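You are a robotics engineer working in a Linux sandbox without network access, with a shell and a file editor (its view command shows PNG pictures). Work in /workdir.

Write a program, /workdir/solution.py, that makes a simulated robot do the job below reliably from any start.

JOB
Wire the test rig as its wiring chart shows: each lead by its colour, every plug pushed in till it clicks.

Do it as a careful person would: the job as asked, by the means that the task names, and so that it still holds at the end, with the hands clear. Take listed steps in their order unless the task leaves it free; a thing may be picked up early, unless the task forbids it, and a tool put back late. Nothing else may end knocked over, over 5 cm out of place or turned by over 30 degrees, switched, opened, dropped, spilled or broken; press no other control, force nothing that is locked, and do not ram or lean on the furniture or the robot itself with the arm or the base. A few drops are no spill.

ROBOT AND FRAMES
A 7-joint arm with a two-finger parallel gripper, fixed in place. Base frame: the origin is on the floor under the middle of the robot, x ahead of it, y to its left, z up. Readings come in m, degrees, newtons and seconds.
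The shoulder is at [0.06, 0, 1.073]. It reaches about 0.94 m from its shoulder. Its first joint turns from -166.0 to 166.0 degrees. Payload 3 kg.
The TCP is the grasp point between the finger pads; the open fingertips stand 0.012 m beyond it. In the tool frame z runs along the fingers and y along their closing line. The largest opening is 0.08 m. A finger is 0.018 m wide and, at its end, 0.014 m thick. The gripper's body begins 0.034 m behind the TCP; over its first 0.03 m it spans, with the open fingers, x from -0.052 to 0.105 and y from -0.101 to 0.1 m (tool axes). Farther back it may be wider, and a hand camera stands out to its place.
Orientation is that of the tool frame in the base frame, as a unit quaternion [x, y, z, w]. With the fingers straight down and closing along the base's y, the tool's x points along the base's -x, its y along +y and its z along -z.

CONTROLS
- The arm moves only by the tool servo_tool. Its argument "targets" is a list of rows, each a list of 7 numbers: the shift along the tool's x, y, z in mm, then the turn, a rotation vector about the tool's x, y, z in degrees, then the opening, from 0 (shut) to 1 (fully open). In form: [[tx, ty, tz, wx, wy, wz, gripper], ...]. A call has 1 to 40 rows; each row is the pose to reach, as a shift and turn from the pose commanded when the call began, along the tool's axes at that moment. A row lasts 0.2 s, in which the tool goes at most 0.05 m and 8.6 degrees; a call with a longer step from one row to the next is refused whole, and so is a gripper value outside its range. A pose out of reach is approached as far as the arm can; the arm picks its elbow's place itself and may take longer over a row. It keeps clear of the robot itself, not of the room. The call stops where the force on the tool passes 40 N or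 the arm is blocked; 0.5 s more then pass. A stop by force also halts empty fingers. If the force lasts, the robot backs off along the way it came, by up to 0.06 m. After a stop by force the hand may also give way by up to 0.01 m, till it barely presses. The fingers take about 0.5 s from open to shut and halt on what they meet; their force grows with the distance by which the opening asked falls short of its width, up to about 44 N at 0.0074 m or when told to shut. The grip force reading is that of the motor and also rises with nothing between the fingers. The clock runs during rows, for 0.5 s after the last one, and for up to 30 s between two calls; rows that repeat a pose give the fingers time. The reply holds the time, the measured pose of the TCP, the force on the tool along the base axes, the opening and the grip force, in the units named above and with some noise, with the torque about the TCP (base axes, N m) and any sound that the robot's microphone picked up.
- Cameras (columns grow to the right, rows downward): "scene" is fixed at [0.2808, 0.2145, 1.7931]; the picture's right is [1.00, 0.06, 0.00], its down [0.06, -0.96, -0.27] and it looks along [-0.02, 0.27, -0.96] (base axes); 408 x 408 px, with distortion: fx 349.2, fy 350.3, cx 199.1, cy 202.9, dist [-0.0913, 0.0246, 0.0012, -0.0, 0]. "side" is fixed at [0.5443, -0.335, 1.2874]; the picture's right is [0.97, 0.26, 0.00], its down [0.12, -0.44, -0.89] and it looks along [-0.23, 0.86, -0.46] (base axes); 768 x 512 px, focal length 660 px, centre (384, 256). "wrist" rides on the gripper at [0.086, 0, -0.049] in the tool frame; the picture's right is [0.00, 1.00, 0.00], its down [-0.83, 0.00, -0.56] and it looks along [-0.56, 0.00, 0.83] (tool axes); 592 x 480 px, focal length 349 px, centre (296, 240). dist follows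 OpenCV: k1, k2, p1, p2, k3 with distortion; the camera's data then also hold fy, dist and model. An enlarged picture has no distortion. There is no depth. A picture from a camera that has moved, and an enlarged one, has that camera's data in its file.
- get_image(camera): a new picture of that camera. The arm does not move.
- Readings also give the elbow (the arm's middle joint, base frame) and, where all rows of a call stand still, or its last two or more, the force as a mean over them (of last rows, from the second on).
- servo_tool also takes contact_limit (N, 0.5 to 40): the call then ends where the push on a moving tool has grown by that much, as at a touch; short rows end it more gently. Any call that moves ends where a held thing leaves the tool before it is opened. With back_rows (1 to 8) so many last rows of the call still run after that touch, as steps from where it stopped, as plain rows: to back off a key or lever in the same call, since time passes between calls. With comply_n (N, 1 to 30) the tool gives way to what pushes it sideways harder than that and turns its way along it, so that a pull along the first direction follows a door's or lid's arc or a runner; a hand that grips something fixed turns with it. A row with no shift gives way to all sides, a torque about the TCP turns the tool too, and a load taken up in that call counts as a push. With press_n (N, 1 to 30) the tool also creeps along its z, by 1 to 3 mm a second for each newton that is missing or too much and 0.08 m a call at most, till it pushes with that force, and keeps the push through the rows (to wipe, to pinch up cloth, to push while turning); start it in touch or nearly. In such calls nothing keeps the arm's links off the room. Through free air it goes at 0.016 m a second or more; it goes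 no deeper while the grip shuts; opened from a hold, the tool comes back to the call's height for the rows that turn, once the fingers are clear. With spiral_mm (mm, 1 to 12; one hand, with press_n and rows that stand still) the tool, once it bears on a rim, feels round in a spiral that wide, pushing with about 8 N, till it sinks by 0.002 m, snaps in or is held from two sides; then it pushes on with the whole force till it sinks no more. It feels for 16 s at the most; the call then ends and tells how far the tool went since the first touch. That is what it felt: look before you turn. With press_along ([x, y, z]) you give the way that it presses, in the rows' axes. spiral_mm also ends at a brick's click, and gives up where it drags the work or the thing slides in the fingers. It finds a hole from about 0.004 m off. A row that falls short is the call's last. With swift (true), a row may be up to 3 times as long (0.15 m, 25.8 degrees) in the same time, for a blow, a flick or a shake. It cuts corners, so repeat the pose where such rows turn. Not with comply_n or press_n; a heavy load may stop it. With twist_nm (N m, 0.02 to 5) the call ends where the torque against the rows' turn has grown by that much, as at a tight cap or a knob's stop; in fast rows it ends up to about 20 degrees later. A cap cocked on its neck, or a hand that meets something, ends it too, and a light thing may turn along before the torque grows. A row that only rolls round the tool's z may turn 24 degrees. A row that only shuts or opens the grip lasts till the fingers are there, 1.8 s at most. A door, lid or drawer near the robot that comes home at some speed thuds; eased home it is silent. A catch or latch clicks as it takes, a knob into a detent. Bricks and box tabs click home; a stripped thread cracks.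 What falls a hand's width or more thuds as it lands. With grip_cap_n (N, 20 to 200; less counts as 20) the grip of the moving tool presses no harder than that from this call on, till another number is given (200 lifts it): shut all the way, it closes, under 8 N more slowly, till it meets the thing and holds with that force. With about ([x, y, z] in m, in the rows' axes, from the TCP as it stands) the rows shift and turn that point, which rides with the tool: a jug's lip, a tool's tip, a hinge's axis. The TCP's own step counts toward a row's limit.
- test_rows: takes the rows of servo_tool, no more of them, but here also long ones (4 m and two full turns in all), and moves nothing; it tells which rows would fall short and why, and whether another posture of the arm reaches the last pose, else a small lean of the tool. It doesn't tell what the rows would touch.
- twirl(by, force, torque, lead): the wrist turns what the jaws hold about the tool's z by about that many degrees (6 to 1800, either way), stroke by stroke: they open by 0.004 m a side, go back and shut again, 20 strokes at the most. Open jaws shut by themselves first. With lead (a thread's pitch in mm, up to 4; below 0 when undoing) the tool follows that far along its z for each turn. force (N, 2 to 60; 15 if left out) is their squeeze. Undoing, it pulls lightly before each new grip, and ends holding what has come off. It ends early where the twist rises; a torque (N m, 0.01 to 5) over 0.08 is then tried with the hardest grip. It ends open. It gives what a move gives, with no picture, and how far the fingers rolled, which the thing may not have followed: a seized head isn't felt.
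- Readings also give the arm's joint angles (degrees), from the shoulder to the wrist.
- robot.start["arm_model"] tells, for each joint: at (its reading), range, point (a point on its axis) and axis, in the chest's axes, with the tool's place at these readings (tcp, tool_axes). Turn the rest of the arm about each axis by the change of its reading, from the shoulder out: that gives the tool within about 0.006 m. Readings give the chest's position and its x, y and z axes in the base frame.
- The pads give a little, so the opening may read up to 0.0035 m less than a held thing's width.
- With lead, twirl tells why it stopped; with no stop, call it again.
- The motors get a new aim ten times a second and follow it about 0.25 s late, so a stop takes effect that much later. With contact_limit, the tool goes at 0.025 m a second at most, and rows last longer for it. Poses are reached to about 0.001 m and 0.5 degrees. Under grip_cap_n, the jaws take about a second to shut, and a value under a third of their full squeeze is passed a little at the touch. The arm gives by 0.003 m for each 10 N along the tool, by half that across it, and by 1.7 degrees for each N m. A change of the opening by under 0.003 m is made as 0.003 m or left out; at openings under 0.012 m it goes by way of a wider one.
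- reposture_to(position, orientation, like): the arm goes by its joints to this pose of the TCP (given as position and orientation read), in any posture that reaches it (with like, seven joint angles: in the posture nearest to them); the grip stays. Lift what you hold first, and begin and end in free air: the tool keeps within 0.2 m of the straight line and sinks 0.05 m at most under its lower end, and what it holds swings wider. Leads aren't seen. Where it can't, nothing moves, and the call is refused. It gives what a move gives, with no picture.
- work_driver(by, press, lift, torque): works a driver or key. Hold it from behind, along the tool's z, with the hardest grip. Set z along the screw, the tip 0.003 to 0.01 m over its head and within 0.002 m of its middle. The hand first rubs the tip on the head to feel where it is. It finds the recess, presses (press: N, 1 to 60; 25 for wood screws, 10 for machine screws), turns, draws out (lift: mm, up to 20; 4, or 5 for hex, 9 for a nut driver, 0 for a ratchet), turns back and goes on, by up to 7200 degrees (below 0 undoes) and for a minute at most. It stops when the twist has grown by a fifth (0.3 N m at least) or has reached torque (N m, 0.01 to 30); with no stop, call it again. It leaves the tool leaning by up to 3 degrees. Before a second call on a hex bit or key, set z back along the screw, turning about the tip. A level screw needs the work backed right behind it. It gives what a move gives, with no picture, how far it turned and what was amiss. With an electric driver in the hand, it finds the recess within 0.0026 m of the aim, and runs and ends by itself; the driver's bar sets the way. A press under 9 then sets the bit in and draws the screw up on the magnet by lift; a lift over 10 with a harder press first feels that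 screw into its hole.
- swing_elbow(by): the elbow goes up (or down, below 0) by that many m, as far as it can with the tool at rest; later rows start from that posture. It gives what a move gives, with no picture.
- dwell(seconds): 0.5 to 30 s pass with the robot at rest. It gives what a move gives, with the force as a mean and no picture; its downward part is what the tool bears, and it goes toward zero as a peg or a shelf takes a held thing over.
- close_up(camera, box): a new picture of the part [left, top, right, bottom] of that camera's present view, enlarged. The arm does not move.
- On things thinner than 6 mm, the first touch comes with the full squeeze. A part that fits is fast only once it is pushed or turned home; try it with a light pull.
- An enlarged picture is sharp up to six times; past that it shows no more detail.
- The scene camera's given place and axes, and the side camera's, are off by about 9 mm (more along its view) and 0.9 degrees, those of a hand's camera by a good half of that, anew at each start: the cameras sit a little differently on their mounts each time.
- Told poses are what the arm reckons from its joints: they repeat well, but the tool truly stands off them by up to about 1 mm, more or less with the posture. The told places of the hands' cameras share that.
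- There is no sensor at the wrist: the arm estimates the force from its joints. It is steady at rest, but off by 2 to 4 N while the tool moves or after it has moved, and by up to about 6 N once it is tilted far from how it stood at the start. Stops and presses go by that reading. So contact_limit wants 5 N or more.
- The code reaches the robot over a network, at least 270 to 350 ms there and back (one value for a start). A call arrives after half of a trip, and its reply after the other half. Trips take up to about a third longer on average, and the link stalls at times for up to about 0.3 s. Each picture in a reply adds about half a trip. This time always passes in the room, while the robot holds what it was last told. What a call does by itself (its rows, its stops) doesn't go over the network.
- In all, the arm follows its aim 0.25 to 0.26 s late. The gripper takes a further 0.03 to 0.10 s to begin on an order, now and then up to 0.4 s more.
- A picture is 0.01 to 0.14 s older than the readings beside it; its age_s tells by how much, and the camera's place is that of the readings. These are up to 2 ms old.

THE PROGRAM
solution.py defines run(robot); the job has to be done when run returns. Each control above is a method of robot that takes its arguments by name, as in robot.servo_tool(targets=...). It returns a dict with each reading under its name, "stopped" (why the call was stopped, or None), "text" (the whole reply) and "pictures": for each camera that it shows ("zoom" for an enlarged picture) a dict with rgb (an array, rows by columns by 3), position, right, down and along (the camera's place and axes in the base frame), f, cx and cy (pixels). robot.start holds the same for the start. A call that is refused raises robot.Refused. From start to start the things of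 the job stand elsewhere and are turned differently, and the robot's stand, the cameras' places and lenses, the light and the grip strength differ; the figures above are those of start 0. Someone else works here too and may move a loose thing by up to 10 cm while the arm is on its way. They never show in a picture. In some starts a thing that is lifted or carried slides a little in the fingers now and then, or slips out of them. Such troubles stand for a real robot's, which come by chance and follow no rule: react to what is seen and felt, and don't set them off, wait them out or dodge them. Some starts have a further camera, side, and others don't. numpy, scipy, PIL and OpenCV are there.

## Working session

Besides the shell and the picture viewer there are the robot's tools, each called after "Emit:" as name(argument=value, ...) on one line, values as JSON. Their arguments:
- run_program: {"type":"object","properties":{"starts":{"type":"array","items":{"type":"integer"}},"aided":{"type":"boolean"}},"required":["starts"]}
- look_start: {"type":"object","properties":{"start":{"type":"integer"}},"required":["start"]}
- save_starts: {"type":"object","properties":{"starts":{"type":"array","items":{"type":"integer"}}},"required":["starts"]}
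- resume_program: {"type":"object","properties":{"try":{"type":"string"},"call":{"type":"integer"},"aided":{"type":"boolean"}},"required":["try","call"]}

Start 0 reads:
time: 0.0
position: [-0.0706, 0.4799, 1.0779]
orientation: [0.0, 1.0, 0.001, -0.001]
ft_force: [0.0, 0.0, 0.0]
torque: [0.0, 0.0, 0.0]
grip_width: 0.08
grip_force: 0.0
joint angles: [47.7, -15.5, 54.3, 127.3, 14.2, 62.5, 94.3]
elbow: [-0.0148, 0.0172, 1.3901]
chest position: [0.0, 0.0001, 1.073]
chest axes: [[1.0, -0.0002, 0.0], [0.0002, 1.0, 0.0], [0.0, 0.0, 1.0]]
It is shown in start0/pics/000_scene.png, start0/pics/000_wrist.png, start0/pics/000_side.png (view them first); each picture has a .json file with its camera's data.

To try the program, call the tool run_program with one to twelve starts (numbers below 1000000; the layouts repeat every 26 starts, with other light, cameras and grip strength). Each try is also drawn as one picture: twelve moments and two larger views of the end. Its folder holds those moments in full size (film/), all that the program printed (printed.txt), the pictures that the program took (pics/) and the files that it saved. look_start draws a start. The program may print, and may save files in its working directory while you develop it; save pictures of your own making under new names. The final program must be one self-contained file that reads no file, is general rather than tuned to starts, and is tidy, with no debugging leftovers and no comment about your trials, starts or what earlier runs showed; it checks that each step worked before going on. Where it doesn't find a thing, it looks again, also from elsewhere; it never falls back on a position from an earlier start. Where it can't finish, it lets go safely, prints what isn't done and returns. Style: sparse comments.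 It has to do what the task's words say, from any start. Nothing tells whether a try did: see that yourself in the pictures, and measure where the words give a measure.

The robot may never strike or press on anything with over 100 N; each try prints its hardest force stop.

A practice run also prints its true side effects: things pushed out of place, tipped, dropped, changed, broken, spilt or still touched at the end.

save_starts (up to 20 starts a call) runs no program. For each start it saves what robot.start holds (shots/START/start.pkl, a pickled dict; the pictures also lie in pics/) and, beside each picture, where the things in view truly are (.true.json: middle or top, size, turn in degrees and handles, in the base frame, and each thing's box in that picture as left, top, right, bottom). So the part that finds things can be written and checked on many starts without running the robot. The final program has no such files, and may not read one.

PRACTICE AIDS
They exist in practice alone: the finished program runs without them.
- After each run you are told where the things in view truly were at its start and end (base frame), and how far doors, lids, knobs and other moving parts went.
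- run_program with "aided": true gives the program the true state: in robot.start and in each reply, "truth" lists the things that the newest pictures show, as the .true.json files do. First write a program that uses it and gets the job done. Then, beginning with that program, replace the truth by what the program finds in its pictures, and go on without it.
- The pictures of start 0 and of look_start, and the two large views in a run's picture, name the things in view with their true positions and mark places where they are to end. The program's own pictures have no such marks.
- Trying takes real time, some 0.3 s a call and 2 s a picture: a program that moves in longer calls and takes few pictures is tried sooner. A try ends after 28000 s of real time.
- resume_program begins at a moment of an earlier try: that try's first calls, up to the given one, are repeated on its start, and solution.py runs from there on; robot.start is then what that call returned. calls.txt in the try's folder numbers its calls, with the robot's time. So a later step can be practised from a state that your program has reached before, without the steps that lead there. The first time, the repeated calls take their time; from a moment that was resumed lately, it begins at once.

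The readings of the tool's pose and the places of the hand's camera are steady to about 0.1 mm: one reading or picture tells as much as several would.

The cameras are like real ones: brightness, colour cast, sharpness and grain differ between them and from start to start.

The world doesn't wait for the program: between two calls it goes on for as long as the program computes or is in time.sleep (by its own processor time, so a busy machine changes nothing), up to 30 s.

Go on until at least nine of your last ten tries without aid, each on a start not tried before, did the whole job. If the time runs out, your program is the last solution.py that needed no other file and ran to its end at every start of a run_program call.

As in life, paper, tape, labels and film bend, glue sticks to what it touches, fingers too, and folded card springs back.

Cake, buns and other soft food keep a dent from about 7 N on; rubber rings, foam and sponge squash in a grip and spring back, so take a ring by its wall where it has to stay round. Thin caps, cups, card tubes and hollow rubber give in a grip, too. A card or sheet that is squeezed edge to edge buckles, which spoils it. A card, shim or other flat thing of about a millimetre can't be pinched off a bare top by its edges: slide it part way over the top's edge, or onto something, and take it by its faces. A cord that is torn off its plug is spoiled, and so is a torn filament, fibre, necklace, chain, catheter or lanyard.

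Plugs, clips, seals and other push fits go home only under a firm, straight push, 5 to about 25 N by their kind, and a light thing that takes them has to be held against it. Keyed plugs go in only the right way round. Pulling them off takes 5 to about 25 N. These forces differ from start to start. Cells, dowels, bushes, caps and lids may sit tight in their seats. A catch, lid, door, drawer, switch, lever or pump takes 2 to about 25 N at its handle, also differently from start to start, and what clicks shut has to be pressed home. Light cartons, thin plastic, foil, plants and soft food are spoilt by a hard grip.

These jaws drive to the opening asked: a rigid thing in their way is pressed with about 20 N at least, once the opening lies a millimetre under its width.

```bash
cd /workdir; ls -laR . | head -50; cat start0/pics/*.json; nproc; free -g; python3 -c "import cv2, numpy, scipy; print(cv2.__version__, numpy.__version__, scipy.__version__)"
```

```text
.:
total 16
drwxr-xr-x  4 agent agent 4096 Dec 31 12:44 .
drwxr-xr-x 22 root  root  4096 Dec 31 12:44 ..
drwxr-xr-x  2 agent agent 4096 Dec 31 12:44 pics
drwxr-xr-x  3 agent agent 4096 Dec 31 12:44 start0

./pics:
total 8
drwxr-xr-x 2 agent agent 4096 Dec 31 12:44 .
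drwxr-xr-x 4 agent agent 4096 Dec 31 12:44 ..

./start0:
total 12
drwxr-xr-x 3 agent agent 4096 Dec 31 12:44 .
drwxr-xr-x 4 agent agent 4096 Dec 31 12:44 ..
drwxr-xr-x 2 agent agent 4096 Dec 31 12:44 pics

./start0/pics:
total 1312
drwxr-xr-x 2 agent agent   4096 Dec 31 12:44 .
drwxr-xr-x 3 agent agent   4096 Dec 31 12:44 ..
-rw-r--r-- 1 agent agent    273 Jan  1  1970 000_scene.json
-rw-r--r-- 1 agent agent 299453 Jan  1  1970 000_scene.png
-rw-r--r-- 1 agent agent    197 Jan  1  1970 000_side.json
-rw-r--r-- 1 agent agent 576230 Jan  1  1970 000_side.png
-rw-r--r-- 1 agent agent    196 Jan  1  1970 000_wrist.json
-rw-r--r-- 1 agent agent 439392 Jan  1  1970 000_wrist.png
{"position": [0.2808, 0.2145, 1.7931], "right": [0.9983, 0.0591, 0.0], "down": [0.0568, -0.9599, -0.2744], "along": [-0.0162, 0.2739, -0.9616], "f": 349.2, "cx": 199.1, "cy": 202.9, "fy": 350.3, "dist": [-0.0913, 0.0246, 0.0012, -0.0, 0], "model": "radial", "age_s": 0.037}{"position": [0.5443, -0.335, 1.2874], "right": [0.9668, 0.2554, 0.0], "down": [0.1168, -0.4423, -0.8892], "along": [-0.2271, 0.8597, -0.4575], "f": 660.3, "cx": 384.0, "cy": 256.0, "age_s": 0.041}{"position": [-0.1568, 0.4803, 1.1279], "right": [-0.0012, 1.0, 0.0011], "down": [0.8275, 0.0004, 0.5614], "along": [0.5614, 0.0017, -0.8275], "f": 348.6, "cx": 296.0, "cy": 240.0, "age_s": 0.024}2
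               total        used        free      shared  buff/cache   available
Mem:               3           0           3           0           0           3
Swap:              0           0           0
4.12.0 2.3.5 1.16.1
```

View /workdir/start0/pics/000_scene.png

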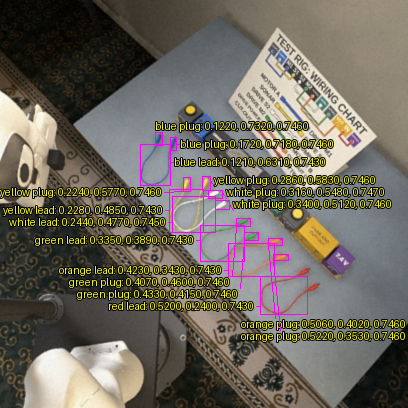

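View /workdir/start0/pics/000_wrist.png

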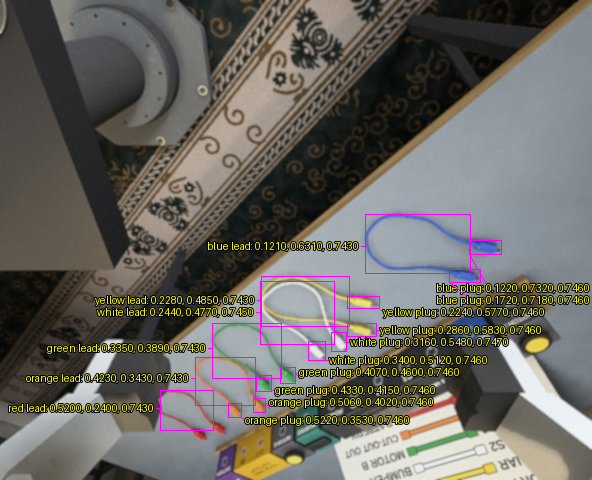

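View /workdir/start0/pics/000_side.png

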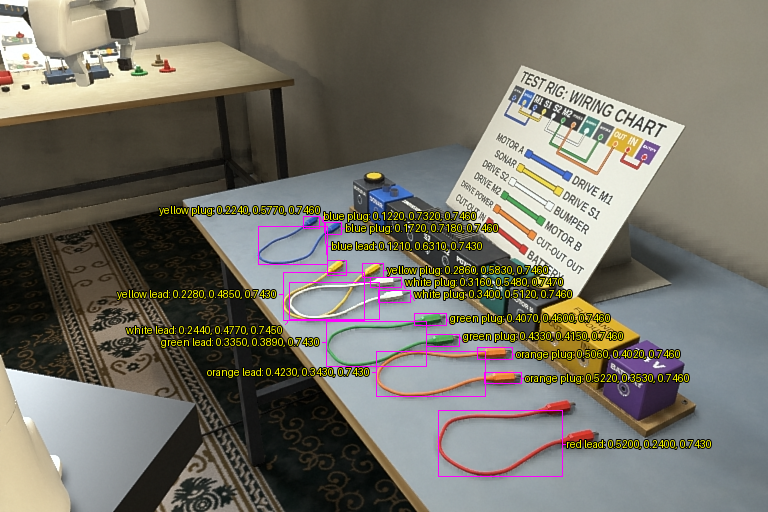

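Emit:
save_starts(starts=[0,1,2,3,4,5,6,7,8,9,10,11,12,13,14,15,16,17,18,19])

```text
shots/0: start.pkl, pics/000_scene.true.json, pics/000_wrist.true.json, pics/000_side.true.json
shots/1: start.pkl, pics/000_scene.true.json, pics/000_wrist.true.json, pics/000_side.true.json
shots/2: start.pkl, pics/000_scene.true.json, pics/000_wrist.true.json, pics/000_side.true.json
shots/3: start.pkl, pics/000_scene.true.json, pics/000_wrist.true.json, pics/000_side.true.json
shots/4: start.pkl, pics/000_scene.true.json, pics/000_wrist.true.json, pics/000_side.true.json
shots/5: start.pkl, pics/000_scene.true.json, pics/000_wrist.true.json, pics/000_side.true.json
shots/6: start.pkl, pics/000_scene.true.json, pics/000_wrist.true.json, pics/000_side.true.json
shots/7: start.pkl, pics/000_scene.true.json, pics/000_wrist.true.json, pics/000_side.true.json
shots/8: start.pkl, pics/000_scene.true.json, pics/000_wrist.true.json, pics/000_side.true.json
shots/9: start.pkl, pics/000_scene.true.json, pics/000_wrist.true.json, pics/000_side.true.json
shots/10: start.pkl, pics/000_scene.true.json, pics/000_wrist.true.json, pics/000_side.true.json
shots/11: start.pkl, pics/000_scene.true.json, pics/000_wrist.true.json, pics/000_side.true.json
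shots/12: start.pkl, pics/000_scene.true.json, pics/000_wrist.true.json, pics/000_side.true.json
shots/13: start.pkl, pics/000_scene.true.json, pics/000_wrist.true.json, pics/000_side.true.json
shots/14: start.pkl, pics/000_scene.true.json, pics/000_wrist.true.json, pics/000_side.true.json
shots/15: start.pkl, pics/000_scene.true.json, pics/000_wrist.true.json, pics/000_side.true.json
shots/16: start.pkl, pics/000_scene.true.json, pics/000_wrist.true.json, pics/000_side.true.json
shots/17: start.pkl, pics/000_scene.true.json, pics/000_wrist.true.json, pics/000_side.true.json
shots/18: start.pkl, pics/000_scene.true.json, pics/000_wrist.true.json, pics/000_side.true.json
shots/19: start.pkl, pics/000_scene.true.json, pics/000_wrist.true.json, pics/000_side.true.json
```

```bash
cd /workdir; ls shots shots/0 shots/0/pics; cat shots/0/pics/000_side.true.json; echo; python3 -c "
import pickle
s=pickle.load(open('shots/0/start.pkl','rb'))
for k,v in s.items():
    if k=='pictures':
        for c,p in v.items(): print(c,{a:(b if a!='rgb' else b.shape) for a,b in p.items()})
    else: print(k,v)
"
```

```text
shots:
0
1
10
11
12
13
14
15
16
17
18
19
2
3
4
5
6
7
8
9

shots/0:
pics
start.pkl

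shots/0/pics:
000_scene.json
000_scene.png
000_scene.true.json
000_side.json
000_side.png
000_side.true.json
000_wrist.json
000_wrist.png
000_wrist.true.json
{"time_s": 0.0, "things": [{"name": "blue lead", "centre": [0.121, 0.631, 0.743], "corners": [[0.116, 0.711, 0.746], [0.079, 0.588, 0.742], [0.136, 0.579, 0.742], [0.166, 0.697, 0.746]], "top_z": 0.747, "box": [258, 226, 327, 264]}, {"name": "blue plug", "centre": [0.122, 0.732, 0.746], "size": [0.013, 0.013, 0.048], "yaw": -16.0, "tilt": 90, "foot_top_z": [0.74, 0.753], "box": [303, 216, 319, 228]}, {"name": "blue plug", "centre": [0.172, 0.718, 0.746], "size": [0.013, 0.013, 0.048], "yaw": -16.0, "tilt": 90, "foot_top_z": [0.74, 0.753], "box": [325, 222, 341, 234]}, {"name": "yellow lead", "centre": [0.228, 0.485, 0.743], "corners": [[0.217, 0.554, 0.746], [0.187, 0.443, 0.742], [0.244, 0.431, 0.742], [0.277, 0.561, 0.746]], "top_z": 0.747, "box": [283, 272, 364, 320]}, {"name": "yellow plug", "centre": [0.224, 0.577, 0.746], "size": [0.013, 0.013, 0.052], "yaw": -17.0, "tilt": 90, "foot_top_z": [0.74, 0.753], "box": [327, 260, 346, 275]}, {"name": "yellow plug", "centre": [0.286, 0.583, 0.746], "size": [0.013, 0.013, 0.052], "yaw": -23.0, "tilt": 90, "foot_top_z": [0.74, 0.753], "box": [362, 263, 383, 277]}, {"name": "white lead", "centre": [0.244, 0.477, 0.745], "corners": [[0.188, 0.477, 0.743], [0.225, 0.424, 0.746], [0.32, 0.498, 0.746], [0.295, 0.537, 0.748]], "top_z": 0.748, "box": [289, 282, 379, 319]}, {"name": "white plug", "centre": [0.316, 0.548, 0.747], "size": [0.013, 0.013, 0.052], "yaw": -61.0, "tilt": 87, "foot_top_z": [0.739, 0.755], "box": [370, 277, 401, 287]}, {"name": "white plug", "centre": [0.34, 0.512, 0.746], "size": [0.013, 0.013, 0.052], "yaw": -56.0, "tilt": 90, "foot_top_z": [0.74, 0.753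], "box": [378, 290, 410, 302]}, {"name": "green lead", "centre": [0.335, 0.389, 0.743], "corners": [[0.279, 0.391, 0.742], [0.314, 0.336, 0.742], [0.413, 0.405, 0.746], [0.388, 0.449, 0.746]], "top_z": 0.747, "box": [326, 321, 426, 366]}, {"name": "green plug", "centre": [0.407, 0.46, 0.746], "size": [0.013, 0.013, 0.048], "yaw": -59.0, "tilt": 90, "foot_top_z": [0.74, 0.753], "box": [414, 313, 446, 325]}, {"name": "green plug", "centre": [0.433, 0.415, 0.746], "size": [0.013, 0.013, 0.048], "yaw": -62.0, "tilt": 90, "foot_top_z": [0.74, 0.753], "box": [426, 334, 459, 346]}, {"name": "orange lead", "centre": [0.423, 0.343, 0.743], "corners": [[0.37, 0.355, 0.742], [0.383, 0.299, 0.742], [0.502, 0.345, 0.746], [0.485, 0.395, 0.746]], "top_z": 0.747, "box": [376, 351, 485, 396]}, {"name": "orange plug", "centre": [0.506, 0.402, 0.746], "size": [0.013, 0.013, 0.048], "yaw": -70.0, "tilt": 90, "foot_top_z": [0.74, 0.753], "box": [477, 347, 512, 359]}, {"name": "orange plug", "centre": [0.522, 0.353, 0.746], "size": [0.013, 0.013, 0.048], "yaw": -70.0, "tilt": 90, "foot_top_z": [0.74, 0.753], "box": [484, 372, 521, 383]}, {"name": "red lead", "centre": [0.52, 0.24, 0.743], "corners": [[0.466, 0.252, 0.742], [0.499, 0.191, 0.742], [0.598, 0.256, 0.746], [0.572, 0.301, 0.746]], "top_z": 0.747, "box": [438, 410, 562, 476]}]}
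stopped None
text time: 0.0
position: [-0.0706, 0.4799, 1.0779]
orientation: [0.0, 1.0, 0.001, -0.001]
ft_force: [0.0, 0.0, 0.0]
torque: [0.0, 0.0, 0.0]
grip_width: 0.08
grip_force: 0.0
joint angles: [47.7, -15.5, 54.3, 127.3, 14.2, 62.5, 94.3]
elbow: [-0.0148, 0.0172, 1.3901]
chest position: [0.0, 0.0001, 1.073]
chest axes: [[1.0, -0.0002, 0.0], [0.0002, 1.0, 0.0], [0.0, 0.0, 1.0]]
time 0.0
position [-0.0706, 0.4799, 1.0779]
orientation [0.0, 1.0, 0.001, -0.001]
ft_force [0.0, 0.0, 0.0]
torque [0.0, 0.0, 0.0]
grip_width 0.08
grip_force 0.0
joint angles [47.7, -15.5, 54.3, 127.3, 14.2, 62.5, 94.3]
elbow [-0.0148, 0.0172, 1.3901]
chest position [0.0, 0.0001, 1.073]
chest axes [[1.0, -0.0002, 0.0], [0.0002, 1.0, 0.0], [0.0, 0.0, 1.0]]
scene {'position': array([0.2808, 0.2145, 1.7931]), 'right': array([0.9983, 0.0591, 0.    ]), 'down': array([ 0.0568, -0.9599, -0.2744]), 'along': array([-0.0162,  0.2739, -0.9616]), 'f': 349.2, 'cx': 199.1, 'cy': 202.9, 'fy': 350.3, 'dist': array([-0.0913,  0.0246,  0.0012, -0.    ,  0.    ]), 'model': 'radial', 'age_s': 0.037, 'rgb': (408, 408, 3)}
wrist {'position': array([-0.1568,  0.4803,  1.1279]), 'right': array([-0.0012,  1.    ,  0.0011]), 'down': array([8.275e-01, 4.000e-04, 5.614e-01]), 'along': array([ 0.5614,  0.0017, -0.8275]), 'f': 348.6, 'cx': 296.0, 'cy': 240.0, 'age_s': 0.024, 'rgb': (480, 592, 3)}
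side {'position': array([ 0.5443, -0.335 ,  1.2874]), 'right': array([0.9668, 0.2554, 0.    ]), 'down': array([ 0.1168, -0.4423, -0.8892]), 'along': array([-0.2271,  0.8597, -0.4575]), 'f': 660.3, 'cx': 384.0, 'cy': 256.0, 'age_s': 0.041, 'rgb': (512, 768, 3)}
arm_model {'at': [47.71, -15.48, 54.27, 127.32, 14.19, 62.53, 94.33], 'range': [[-164.0, 164.0], [-99.0, 99.0], [-164.0, 164.0], [6.0, 174.0], [-164.0, 164.0], [-33.0, 179.0], [-209.0, 119.0]], 'point': [[0.06, 0.0, 0.0], [0.06, 0.0, 0.0], [0.0033, -0.0624, 0.3045], [-0.015, 0.017, 0.3174], [-0.0639, 0.3921, 0.2117], [-0.0639, 0.3921, 0.2117], [-0.0706, 0.48, 0.1048]], 'axis': [[0.0, 0.0, 1.0], [-0.7398, 0.6729, 0.0], [-0.1796, -0.1974, 0.9637], [-0.9584, -0.1858, -0.2166], [-0.0676, 0.8852, -0.4603], [-0.9971, -0.0755, 0.0011], [-0.0012, 0.0011, -1.0]], 'slides': [False, False, False, False, False, False, False], 'tcp': [-0.0708, 0.4801, 0.0048], 'tool_axes': [[-1.0, 0.0, 0.0012], [0.0, 1.0, 0.0011], [-0.0012, 0.0011, -1.0]]}
```

Emit:
save_starts(starts=[20,21,22,23,24,25,26,27,28,29,30,31,32,33,34,35,36,37,38,39])

```text
shots/20: start.pkl, pics/000_scene.true.json, pics/000_wrist.true.json, pics/000_side.true.json
shots/21: start.pkl, pics/000_scene.true.json, pics/000_wrist.true.json, pics/000_side.true.json
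shots/22: start.pkl, pics/000_scene.true.json, pics/000_wrist.true.json, pics/000_side.true.json
shots/23: start.pkl, pics/000_scene.true.json, pics/000_wrist.true.json, pics/000_side.true.json
shots/24: start.pkl, pics/000_scene.true.json, pics/000_wrist.true.json, pics/000_side.true.json
shots/25: start.pkl, pics/000_scene.true.json, pics/000_wrist.true.json, pics/000_side.true.json
shots/26: start.pkl, pics/000_scene.true.json, pics/000_wrist.true.json, pics/000_side.true.json
shots/27: start.pkl, pics/000_scene.true.json, pics/000_wrist.true.json, pics/000_side.true.json
shots/28: start.pkl, pics/000_scene.true.json, pics/000_wrist.true.json, pics/000_side.true.json
shots/29: start.pkl, pics/000_scene.true.json, pics/000_wrist.true.json, pics/000_side.true.json
shots/30: start.pkl, pics/000_scene.true.json, pics/000_wrist.true.json, pics/000_side.true.json
shots/31: start.pkl, pics/000_scene.true.json, pics/000_wrist.true.json, pics/000_side.true.json
shots/32: start.pkl, pics/000_scene.true.json, pics/000_wrist.true.json, pics/000_side.true.json
shots/33: start.pkl, pics/000_scene.true.json, pics/000_wrist.true.json, pics/000_side.true.json
shots/34: start.pkl, pics/000_scene.true.json, pics/000_wrist.true.json, pics/000_side.true.json
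shots/35: start.pkl, pics/000_scene.true.json, pics/000_wrist.true.json, pics/000_side.true.json
shots/36: start.pkl, pics/000_scene.true.json, pics/000_wrist.true.json, pics/000_side.true.json
shots/37: start.pkl, pics/000_scene.true.json, pics/000_wrist.true.json, pics/000_side.true.json
shots/38: start.pkl, pics/000_scene.true.json, pics/000_wrist.true.json, pics/000_side.true.json
shots/39: start.pkl, pics/000_scene.true.json, pics/000_wrist.true.json, pics/000_side.true.json
```

```bash
cd /workdir; mkdir -p v; cat > mont.py <<'E'
import pickle,sys,numpy as np,cv2
def load(i): return pickle.load(open(f'shots/{i}/start.pkl','rb'))
def mont(ims,cols,name):
    h=max(i.shape[0] for i in ims);w=max(i.shape[1] for i in ims)
    rows=(len(ims)+cols-1)//cols
    M=np.zeros((rows*h,cols*w,3),np.uint8)
    for k,i in enumerate(ims): M[k//cols*h:k//cols*h+i.shape[0],k%cols*w:k%cols*w+i.shape[1]]=i
    cv2.imwrite(name,M[...,::-1])
if __name__=='__main__':
    for a in range(0,20,4):
        mont([load(i)['pictures']['side']['rgb'] for i in range(a,a+4)],2,f'v/side{a}.png')
    mont([load(i)['pictures']['scene']['rgb'] for i in range(0,12)],4,f'v/scene0.png')
E
python3 mont.py
```

```text
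(no output)
```

View /workdir/v/side0.png

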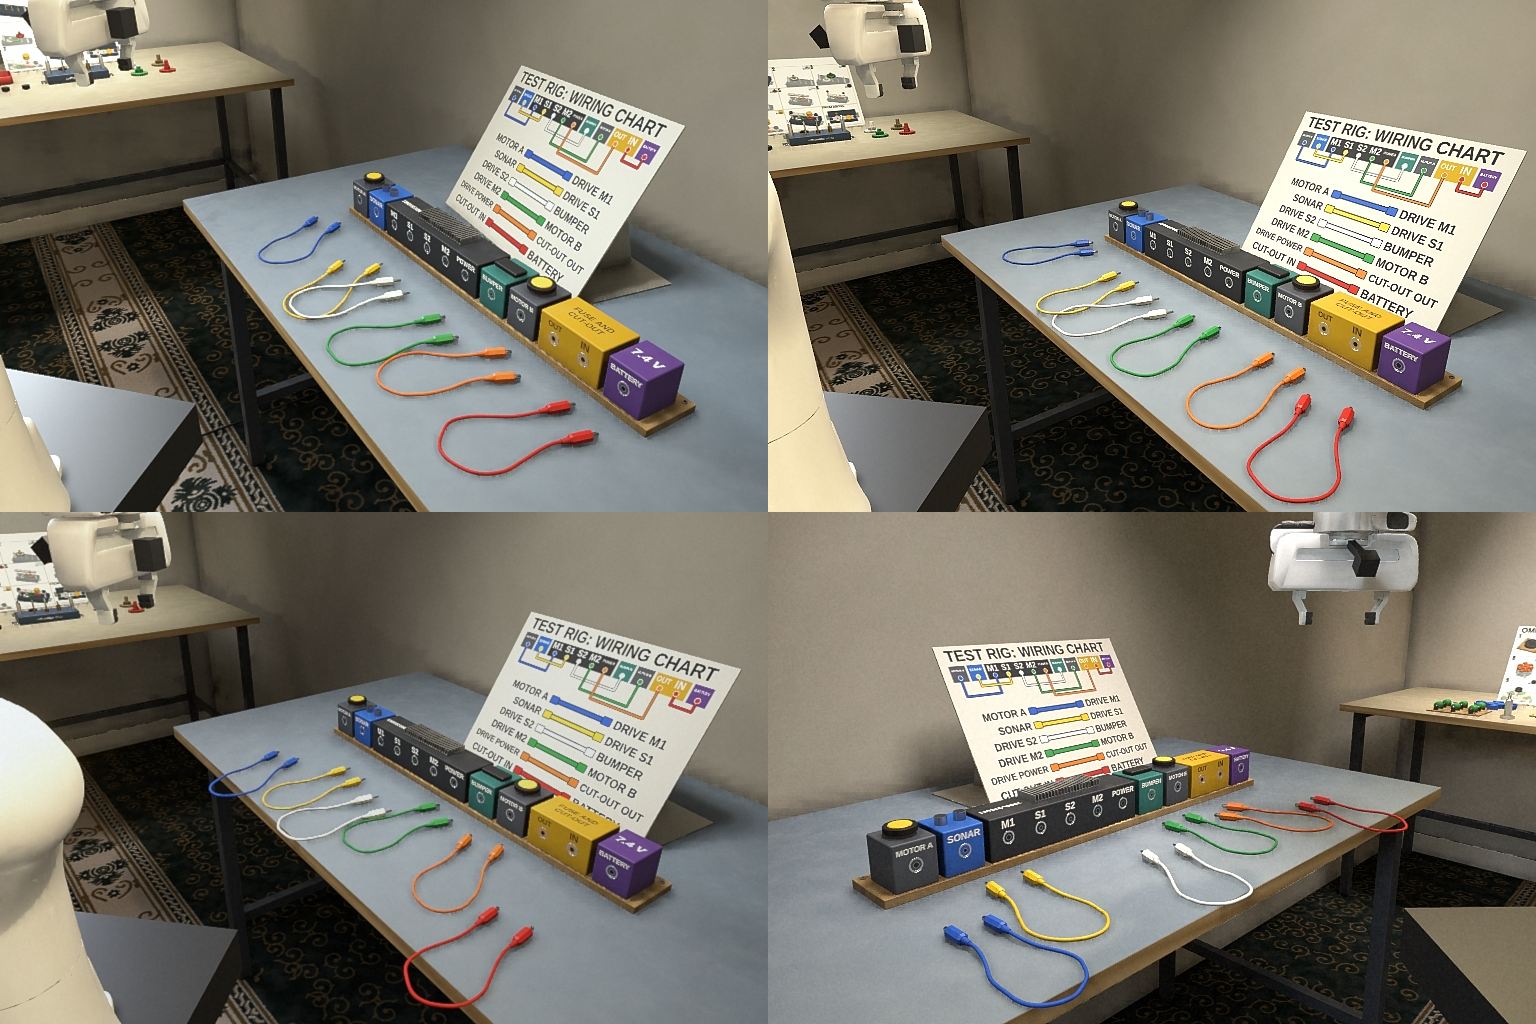

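View /workdir/v/scene0.png

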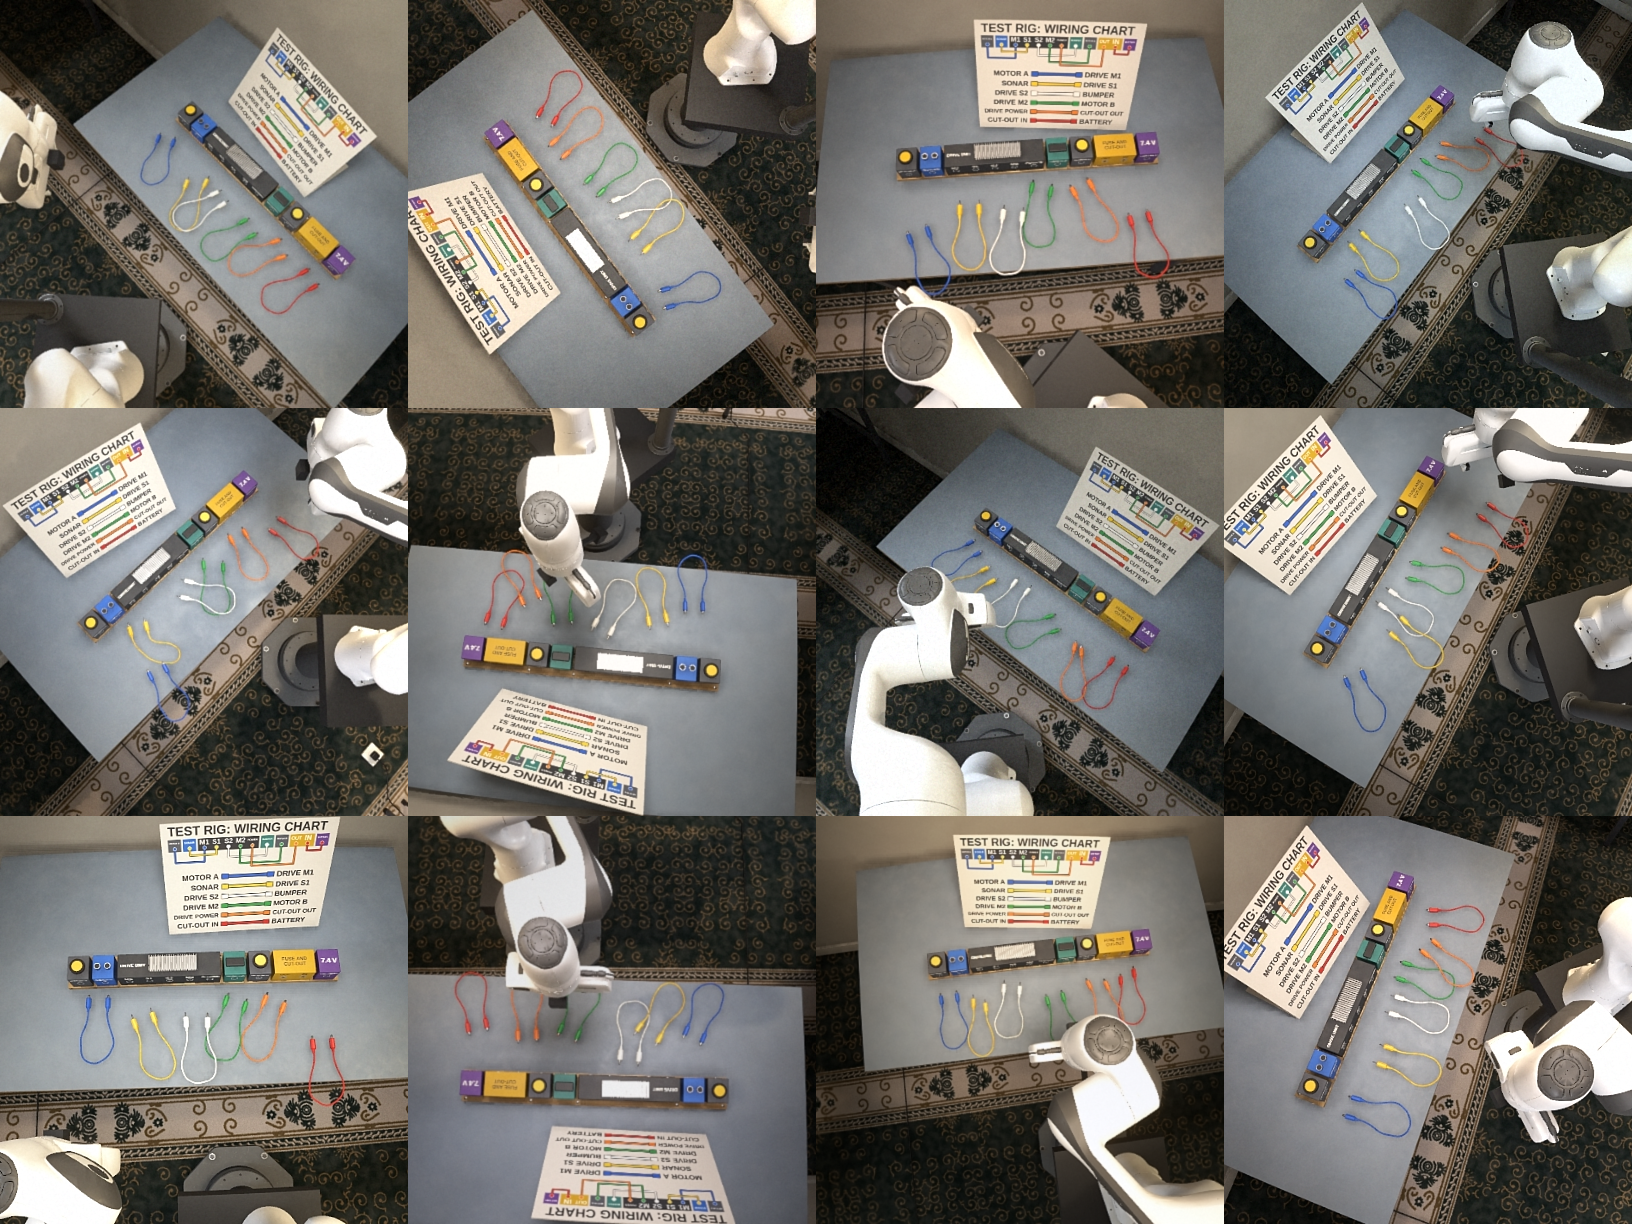

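```bash
cd /workdir; python3 -c "
from mont import *
import json,glob,collections
mont([load(i)['pictures']['scene']['rgb'] for i in range(12,28)],4,f'v/scene1.png')
names=collections.Counter()
for i in range(40):
    s=load(i)
    T={}
    for f in glob.glob(f'shots/{i}/pics/*.true.json'):
        for t in json.load(open(f))['things']:
            T[(t['name'],tuple(t['centre']))]=t
    for k,t in T.items(): names[(k[0],tuple(t.get('size',[])))]+=1
    zs=[t['foot_top_z'][0] for t in T.values() if 'plug' in t['name']]
    print(i,list(s['pictures']),s['position'],s['orientation'],s['chest position'],np.median(zs),len(zs),s['pictures']['wrist']['f'],s['pictures']['wrist']['rgb'].shape,s['pictures']['scene']['rgb'].shape,'dist' in s['pictures']['wrist'])
for k,v in sorted(names.items()): print(k,v)
"
```

```text
0 ['scene', 'wrist', 'side'] [-0.0706, 0.4799, 1.0779] [0.0, 1.0, 0.001, -0.001] [0.0, 0.0001, 1.073] 0.74 10 348.6 (480, 592, 3) (408, 408, 3) False
1 ['scene', 'wrist', 'side'] [-0.0559, 0.4817, 1.0911] [0.002, 1.0, -0.001, -0.001] [0.0001, 0.0001, 1.073] 0.74 10 348.6 (480, 592, 3) (408, 408, 3) False
2 ['scene', 'wrist', 'side'] [-0.0108, 0.3904, 1.0962] [0.001, 1.0, 0.001, -0.001] [0.0, 0.0002, 1.0731] 0.74 10 348.6 (480, 592, 3) (408, 408, 3) False
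3 ['scene', 'wrist', 'side'] [0.4258, 0.2329, 1.0619] [0.0, 1.0, 0.0, 0.0] [-0.0001, -0.0001, 1.073] 0.74 10 348.6 (480, 592, 3) (408, 408, 3) False
4 ['scene', 'wrist', 'side'] [0.2888, -0.4006, 1.054] [0.0, 1.0, 0.0, 0.0] [-0.0, -0.0, 1.0728] 0.74 10 348.6 (480, 592, 3) (408, 408, 3) False
5 ['scene', 'wrist', 'side'] [0.3786, 0.4119, 1.0304] [0.0, 1.0, -0.001, 0.0] [0.0001, 0.0, 1.073] 0.74 10 348.6 (480, 592, 3) (408, 408, 3) False
6 ['scene', 'wrist', 'side'] [0.4429, 0.0056, 1.0243] [0.0, 1.0, 0.0, 0.0] [0.0001, -0.0001, 1.073] 0.74 10 348.6 (480, 592, 3) (408, 408, 3) False
7 ['scene', 'wrist', 'side'] [0.4523, 0.315, 1.0968] [0.0, 1.0, 0.0, 0.0] [-0.0003, -0.0, 1.073] 0.74 10 348.6 (480, 592, 3) (408, 408, 3) False
8 ['scene', 'wrist', 'side'] [0.2825, 0.3938, 1.0357] [0.0, 1.0, -0.001, 0.0] [0.0, 0.0001, 1.073] 0.74 10 348.6 (480, 592, 3) (408, 408, 3) False
9 ['scene', 'wrist', 'side'] [0.4678, 0.1618, 1.0376] [0.0, 1.0, 0.0, 0.0] [-0.0002, 0.0001, 1.073] 0.74 10 348.6 (480, 592, 3) (408, 408, 3) False
10 ['scene', 'wrist', 'side'] [0.4585, 0.1706, 1.0529] [0.0, 1.0, 0.0, 0.0] [0.0001, 0.0001, 1.073] 0.74 10 348.6 (480, 592, 3) (408, 408, 3) False
11 ['scene', 'wrist', 'side'] [0.4681, 0.1277, 1.036] [-0.001, 1.0, 0.0, 0.0] [-0.0, 0.0, 1.073] 0.74 10 348.6 (480, 592, 3) (408, 408, 3) False
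12 ['scene', 'wrist', 'side'] [0.3884, 0.1331, 1.1115] [0.0, 1.0, 0.0, 0.0] [0.0, -0.0001, 1.0731] 0.74 10 348.6 (480, 592, 3) (408, 408, 3) False
13 ['scene', 'wrist', 'side'] [0.2864, 0.3914, 1.1199] [0.0, 1.0, -0.001, 0.0] [-0.0001, -0.0001, 1.0728] 0.74 10 348.6 (480, 592, 3) (408, 408, 3) False
14 ['scene', 'wrist', 'side'] [0.468, 0.1669, 1.0201] [-0.002, 1.0, -0.001, 0.001] [0.0002, 0.0, 1.073] 0.74 10 348.6 (480, 592, 3) (408, 408, 3) False
15 ['scene', 'wrist', 'side'] [0.415, 0.3234, 1.0477] [0.0, 1.0, 0.0, 0.0] [-0.0001, -0.0, 1.073] 0.74 10 348.6 (480, 592, 3) (408, 408, 3) False
16 ['scene', 'wrist', 'side'] [0.359, 0.4291, 1.0326] [-0.001, 1.0, 0.0, 0.0] [0.0, 0.0001, 1.0731] 0.74 10 348.6 (480, 592, 3) (408, 408, 3) False
17 ['scene', 'wrist', 'side'] [0.142, 0.4479, 1.1021] [-0.001, 1.0, 0.001, 0.0] [-0.0001, 0.0, 1.0729] 0.74 10 348.6 (480, 592, 3) (408, 408, 3) False
18 ['scene', 'wrist', 'side'] [-0.0877, 0.4034, 1.0512] [0.0, 1.0, 0.0, 0.0] [0.0, 0.0001, 1.073] 0.74 10 348.6 (480, 592, 3) (408, 408, 3) False
19 ['scene', 'wrist', 'side'] [0.4097, 0.2599, 1.0307] [-0.001, 1.0, -0.001, -0.001] [-0.0, -0.0001, 1.0729] 0.74 10 348.6 (480, 592, 3) (408, 408, 3) False
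20 ['scene', 'wrist', 'side'] [0.4149, 0.105, 1.0197] [0.0, 1.0, 0.0, 0.0] [0.0, 0.0001, 1.073] 0.74 10 348.6 (480, 592, 3) (408, 408, 3) False
21 ['scene', 'wrist', 'side'] [0.472, 0.2556, 1.0547] [0.0, 1.0, 0.0, 0.0] [-0.0001, -0.0001, 1.0731] 0.74 10 348.6 (480, 592, 3) (408, 408, 3) False
22 ['scene', 'wrist', 'side'] [0.161, 0.4096, 1.0883] [0.001, 1.0, 0.0, 0.0] [-0.0, 0.0001, 1.0731] 0.74 10 348.6 (480, 592, 3) (408, 408, 3) False
23 ['scene', 'wrist', 'side'] [-0.1133, 0.4717, 1.0468] [0.0, 1.0, 0.0, 0.0] [0.0001, -0.0, 1.0729] 0.74 10 348.6 (480, 592, 3) (408, 408, 3) False
24 ['scene', 'wrist', 'side'] [0.3545, 0.4335, 1.0256] [0.0, 1.0, 0.0, 0.0] [-0.0001, -0.0, 1.0731] 0.74 10 348.6 (480, 592, 3) (408, 408, 3) False
25 ['scene', 'wrist', 'side'] [0.3038, 0.4701, 1.1094] [0.0, 1.0, 0.0, 0.0] [0.0001, -0.0001, 1.0729] 0.74 10 348.6 (480, 592, 3) (408, 408, 3) False
26 ['scene', 'wrist', 'side'] [0.3773, 0.315, 1.0945] [0.0, 1.0, 0.0, 0.0] [0.0001, -0.0, 1.0729] 0.74 10 348.6 (480, 592, 3) (408, 408, 3) False
27 ['scene', 'wrist', 'side'] [0.1687, 0.4361, 1.0946] [0.0, 1.0, 0.0, 0.0] [0.0001, -0.0, 1.073] 0.74 10 348.6 (480, 592, 3) (408, 408, 3) False
28 ['scene', 'wrist', 'side'] [0.3674, 0.3169, 1.0265] [0.0, 1.0, 0.0, 0.0] [0.0001, 0.0001, 1.0729] 0.74 10 348.6 (480, 592, 3) (408, 408, 3) False
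29 ['scene', 'wrist', 'side'] [0.3982, 0.0849, 1.0285] [0.0, 1.0, 0.0, 0.0] [-0.0, -0.0001, 1.0731] 0.74 10 348.6 (480, 592, 3) (408, 408, 3) False
30 ['scene', 'wrist', 'side'] [0.4922, -0.0864, 1.0347] [0.0, 1.0, 0.0, 0.0] [0.0, 0.0002, 1.0731] 0.74 10 348.6 (480, 592, 3) (408, 408, 3) False
31 ['scene', 'wrist', 'side'] [0.157, 0.4007, 1.1028] [0.0, 1.0, 0.0, -0.001] [-0.0001, 0.0, 1.0729] 0.74 10 348.6 (480, 592, 3) (408, 408, 3) False
32 ['scene', 'wrist', 'side'] [0.4447, -0.0201, 1.1023] [-0.001, 1.0, 0.0, 0.0] [0.0001, 0.0001, 1.0729] 0.74 10 348.6 (480, 592, 3) (408, 408, 3) False
33 ['scene', 'wrist', 'side'] [0.3819, 0.4091, 1.0361] [0.0, 1.0, 0.0, 0.0] [0.0001, 0.0001, 1.0732] 0.74 10 348.6 (480, 592, 3) (408, 408, 3) False
34 ['scene', 'wrist', 'side'] [0.4955, 0.0099, 1.0986] [-0.001, 1.0, 0.0, 0.0] [0.0001, -0.0, 1.0731] 0.74 10 348.6 (480, 592, 3) (408, 408, 3) False
35 ['scene', 'wrist', 'side'] [0.3747, -0.0622, 1.115] [0.0, 1.0, 0.0, 0.0] [0.0001, 0.0, 1.0728] 0.74 10 348.6 (480, 592, 3) (408, 408, 3) False
36 ['scene', 'wrist', 'side'] [0.4641, 0.1424, 1.0218] [0.001, 1.0, 0.0, 0.001] [0.0, 0.0, 1.0729] 0.74 10 348.6 (480, 592, 3) (408, 408, 3) False
37 ['scene', 'wrist', 'side'] [0.3816, 0.1347, 1.1042] [0.001, 1.0, 0.0, -0.001] [0.0, -0.0001, 1.0731] 0.74 10 348.6 (480, 592, 3) (408, 408, 3) False
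38 ['scene', 'wrist', 'side'] [0.3882, 0.2911, 1.0596] [0.001, 1.0, 0.001, 0.0] [0.0001, 0.0001, 1.0729] 0.74 10 348.6 (480, 592, 3) (408, 408, 3) False
39 ['scene', 'wrist', 'side'] [0.4393, 0.0224, 1.107] [0.0, 1.0, 0.0, 0.0] [0.0, 0.0, 1.0731] 0.74 10 348.6 (480, 592, 3) (408, 408, 3) False
('blue lead', ()) 40
('blue plug', (0.013, 0.013, 0.048)) 80
('green lead', ()) 40
('green plug', (0.013, 0.013, 0.048)) 80
('orange lead', ()) 40
('orange plug', (0.013, 0.013, 0.048)) 80
('red lead', ()) 40
('white lead', ()) 40
('white plug', (0.013, 0.013, 0.052)) 80
('yellow lead', ()) 40
('yellow plug', (0.013, 0.013, 0.052)) 80
```

View /workdir/v/scene1.png

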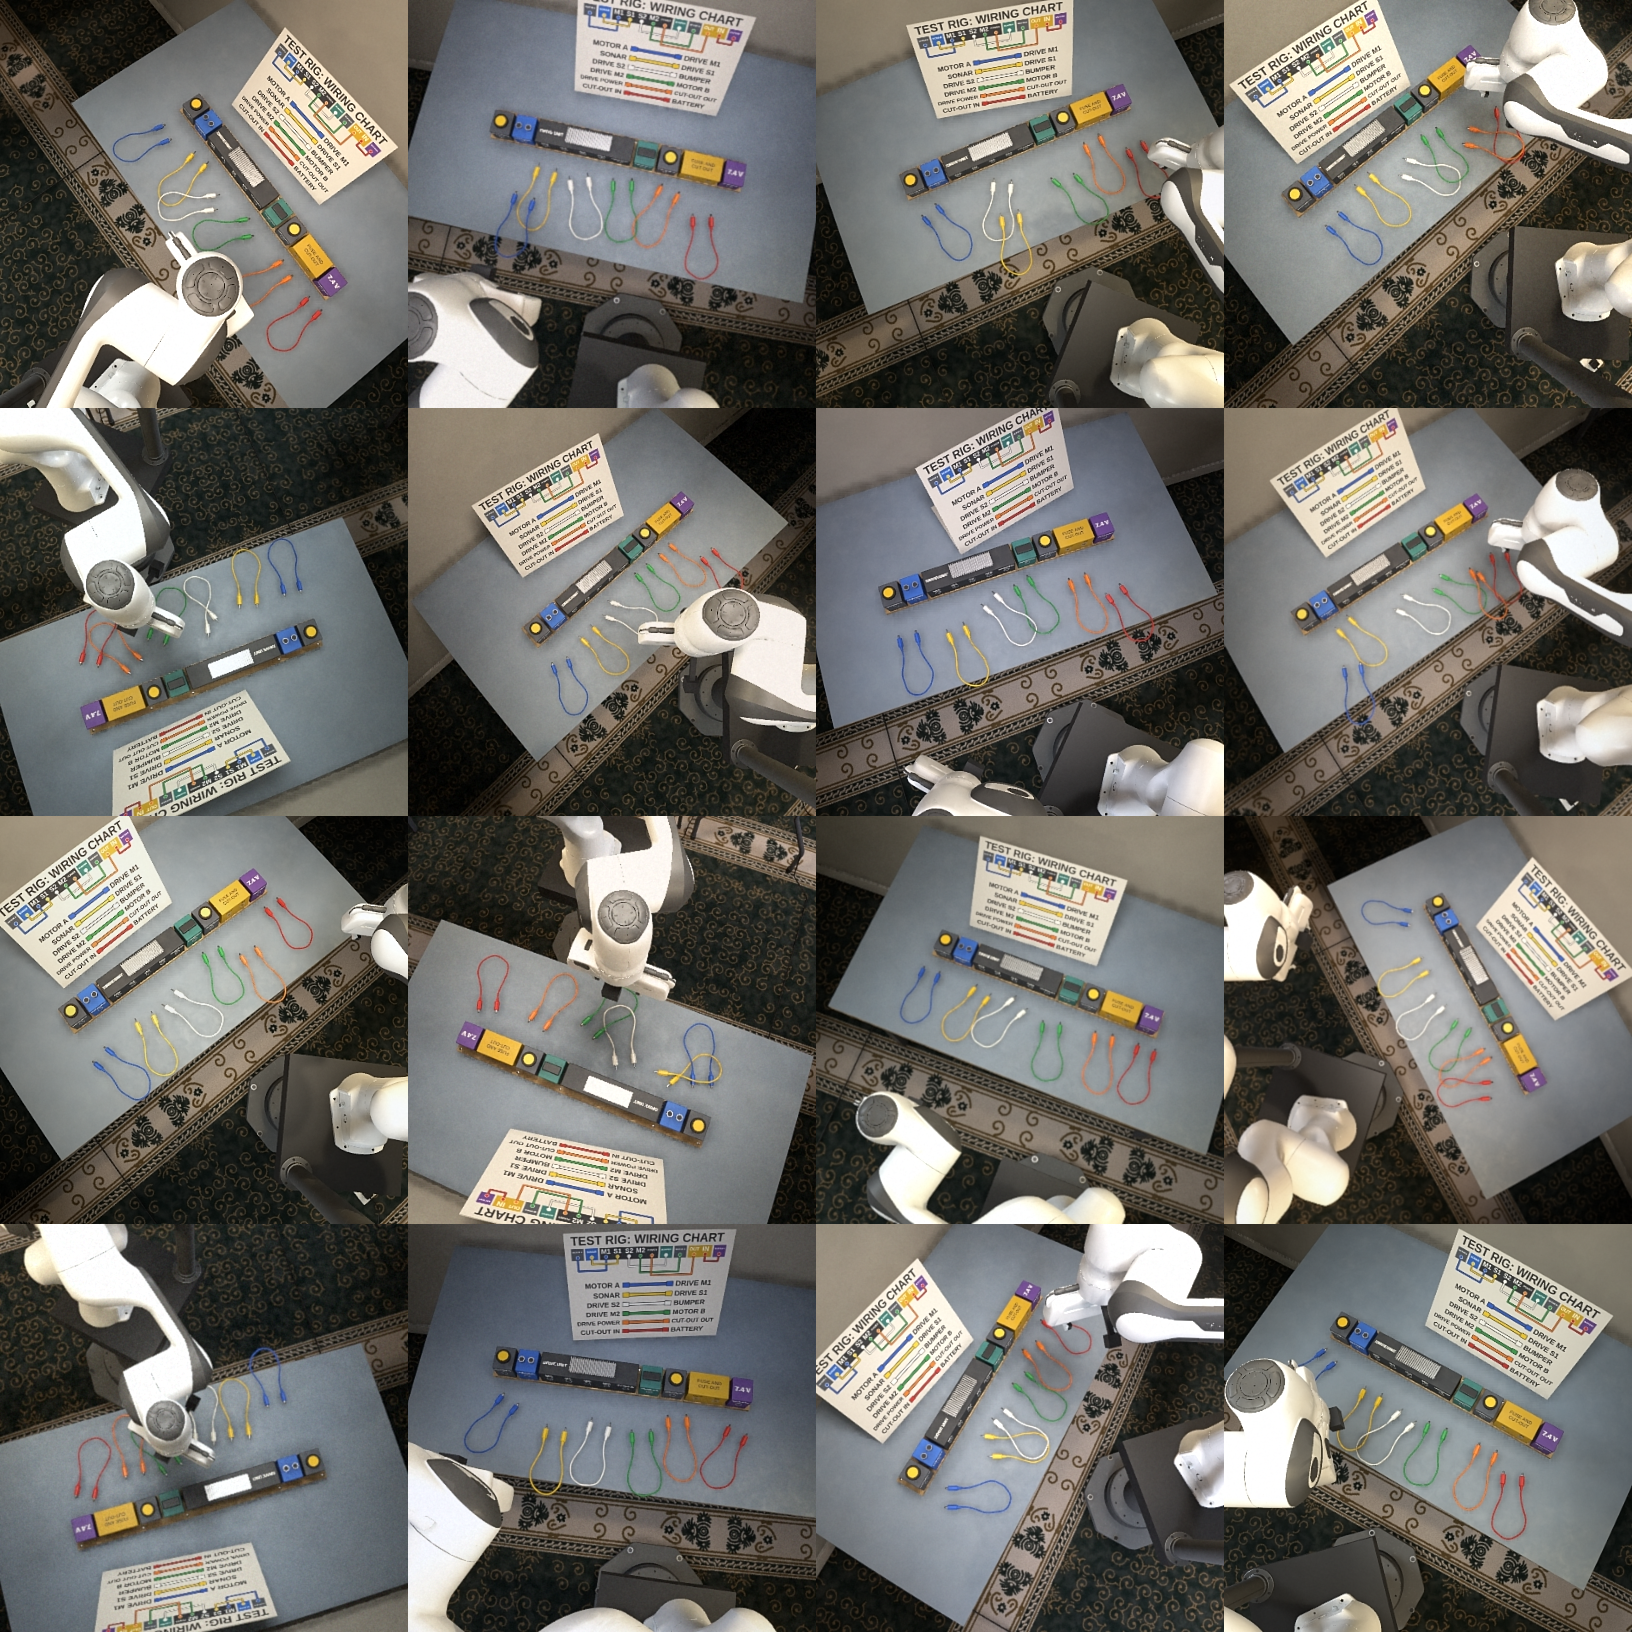

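```bash
cd /workdir; cat > base.py <<'E'
import pickle
import numpy as np, cv2
from scipy.spatial.transform import Rotation as Rot
UP=np.array([0,0,1.])
def unit(v): return np.asarray(v,float)/np.linalg.norm(v)
def cam_R(p): return np.array([p['right'],p['down'],p['along']],float).T
def rays(p,uv):
    uv=np.asarray(uv,float).reshape(-1,2)
    K=np.array([[p['f'],0,p['cx']],[0,p.get('fy',p['f']),p['cy']],[0,0,1.]])
    n=cv2.undistortPoints(uv[:,None],K,np.asarray(p.get('dist',np.zeros(5)),float))[:,0]
    return np.c_[n,np.ones(len(n))]@cam_R(p).T
def hit(p,uv,z):
    d=rays(p,uv);o=np.asarray(p['position'])
    return o+d*((z-o[2])/d[:,2])[:,None]
def hand(head,tilt=0):
    # head: horizontal unit direction the camera looks toward
    head=unit([head[0],head[1],0])
    R=np.array([-head,np.cross(UP,head),-UP]).T
    return R@Rot.from_euler('y',-tilt,degrees=True).as_matrix()
class Arm:
    def __init__(s,robot):
        s.r=robot;s.last=robot.start;s.g=1.
    @property
    def p(s): return np.array(s.last['position'])
    @property
    def R(s): return Rot.from_quat(s.last['orientation']).as_matrix()
    def go(s,p,R=None,g=None,step=0.035,turn=7,hold=1,**kw):
        R=s.R if R is None else R
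        if g is not None: s.g=g
        d=s.R.T@(np.asarray(p)-s.p);w=Rot.from_matrix(s.R.T@R).as_rotvec(degrees=True)
        n=int(max(1,np.ceil(np.linalg.norm(d)/step),np.ceil(np.linalg.norm(w)/turn)))
        rows=[[*map(float,d*1000*k/n),*map(float,w*k/n),s.g] for k in list(range(1,n+1))+[n]*hold]
        s.last=s.r.servo_tool(targets=rows,**kw)
        return s.last
E
cat base.py > solution.py; cat >> solution.py <<'E'
def run(robot):
    a=Arm(robot);log=[]
    sc=robot.start['pictures']['scene']
    A,B=hit(sc,[[189,108],[341,261]],0.80)
    u=unit(B-A);n=np.cross(UP,u);mid=(A+B)/2;mid[2]=0.74
    print(A,B,u,n)
    def pic(tag,box=None):
        r=robot.get_image(camera='wrist') if box is None else robot.close_up(camera='wrist',box=box)
        print(tag,r.keys(),r['text'],{k:{x:(y if x!='rgb' else y.shape) for x,y in v.items()} for k,v in r['pictures'].items()})
        log.append((tag,r,a.last['position'],a.last['orientation']))
    r=a.go(mid-n*0.15+UP*0.3,hand(n));print(r.keys(),r['text'],list(r['pictures']))
    pic('over')
    for s in (-0.22,0,0.22):
        r=a.go(mid+u*s-n*0.12+UP*0.07,hand(n,15));print(r['text'])
        pic('low')
        pic('lowz',[196,100,396,260])
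    r=a.go(a.p+UP*0.05)
    for P,yaw in (([0.407,0.46,0.746],-59),([0.286,0.583,0.746],-23)):
        h=np.array([-np.sin(np.radians(yaw)),np.cos(np.radians(yaw)),0])
        r=a.go(np.array(P)+UP*0.07,hand(h,0));print(r['text'])
        pic('plug');pic('plugz',[196,160,396,340])
    r=a.go(a.p,g=0,hold=4);print(r['text']);pic('shut')
    pickle.dump(log,open('log.pkl','wb'))
E
```

```text
(no output)
```

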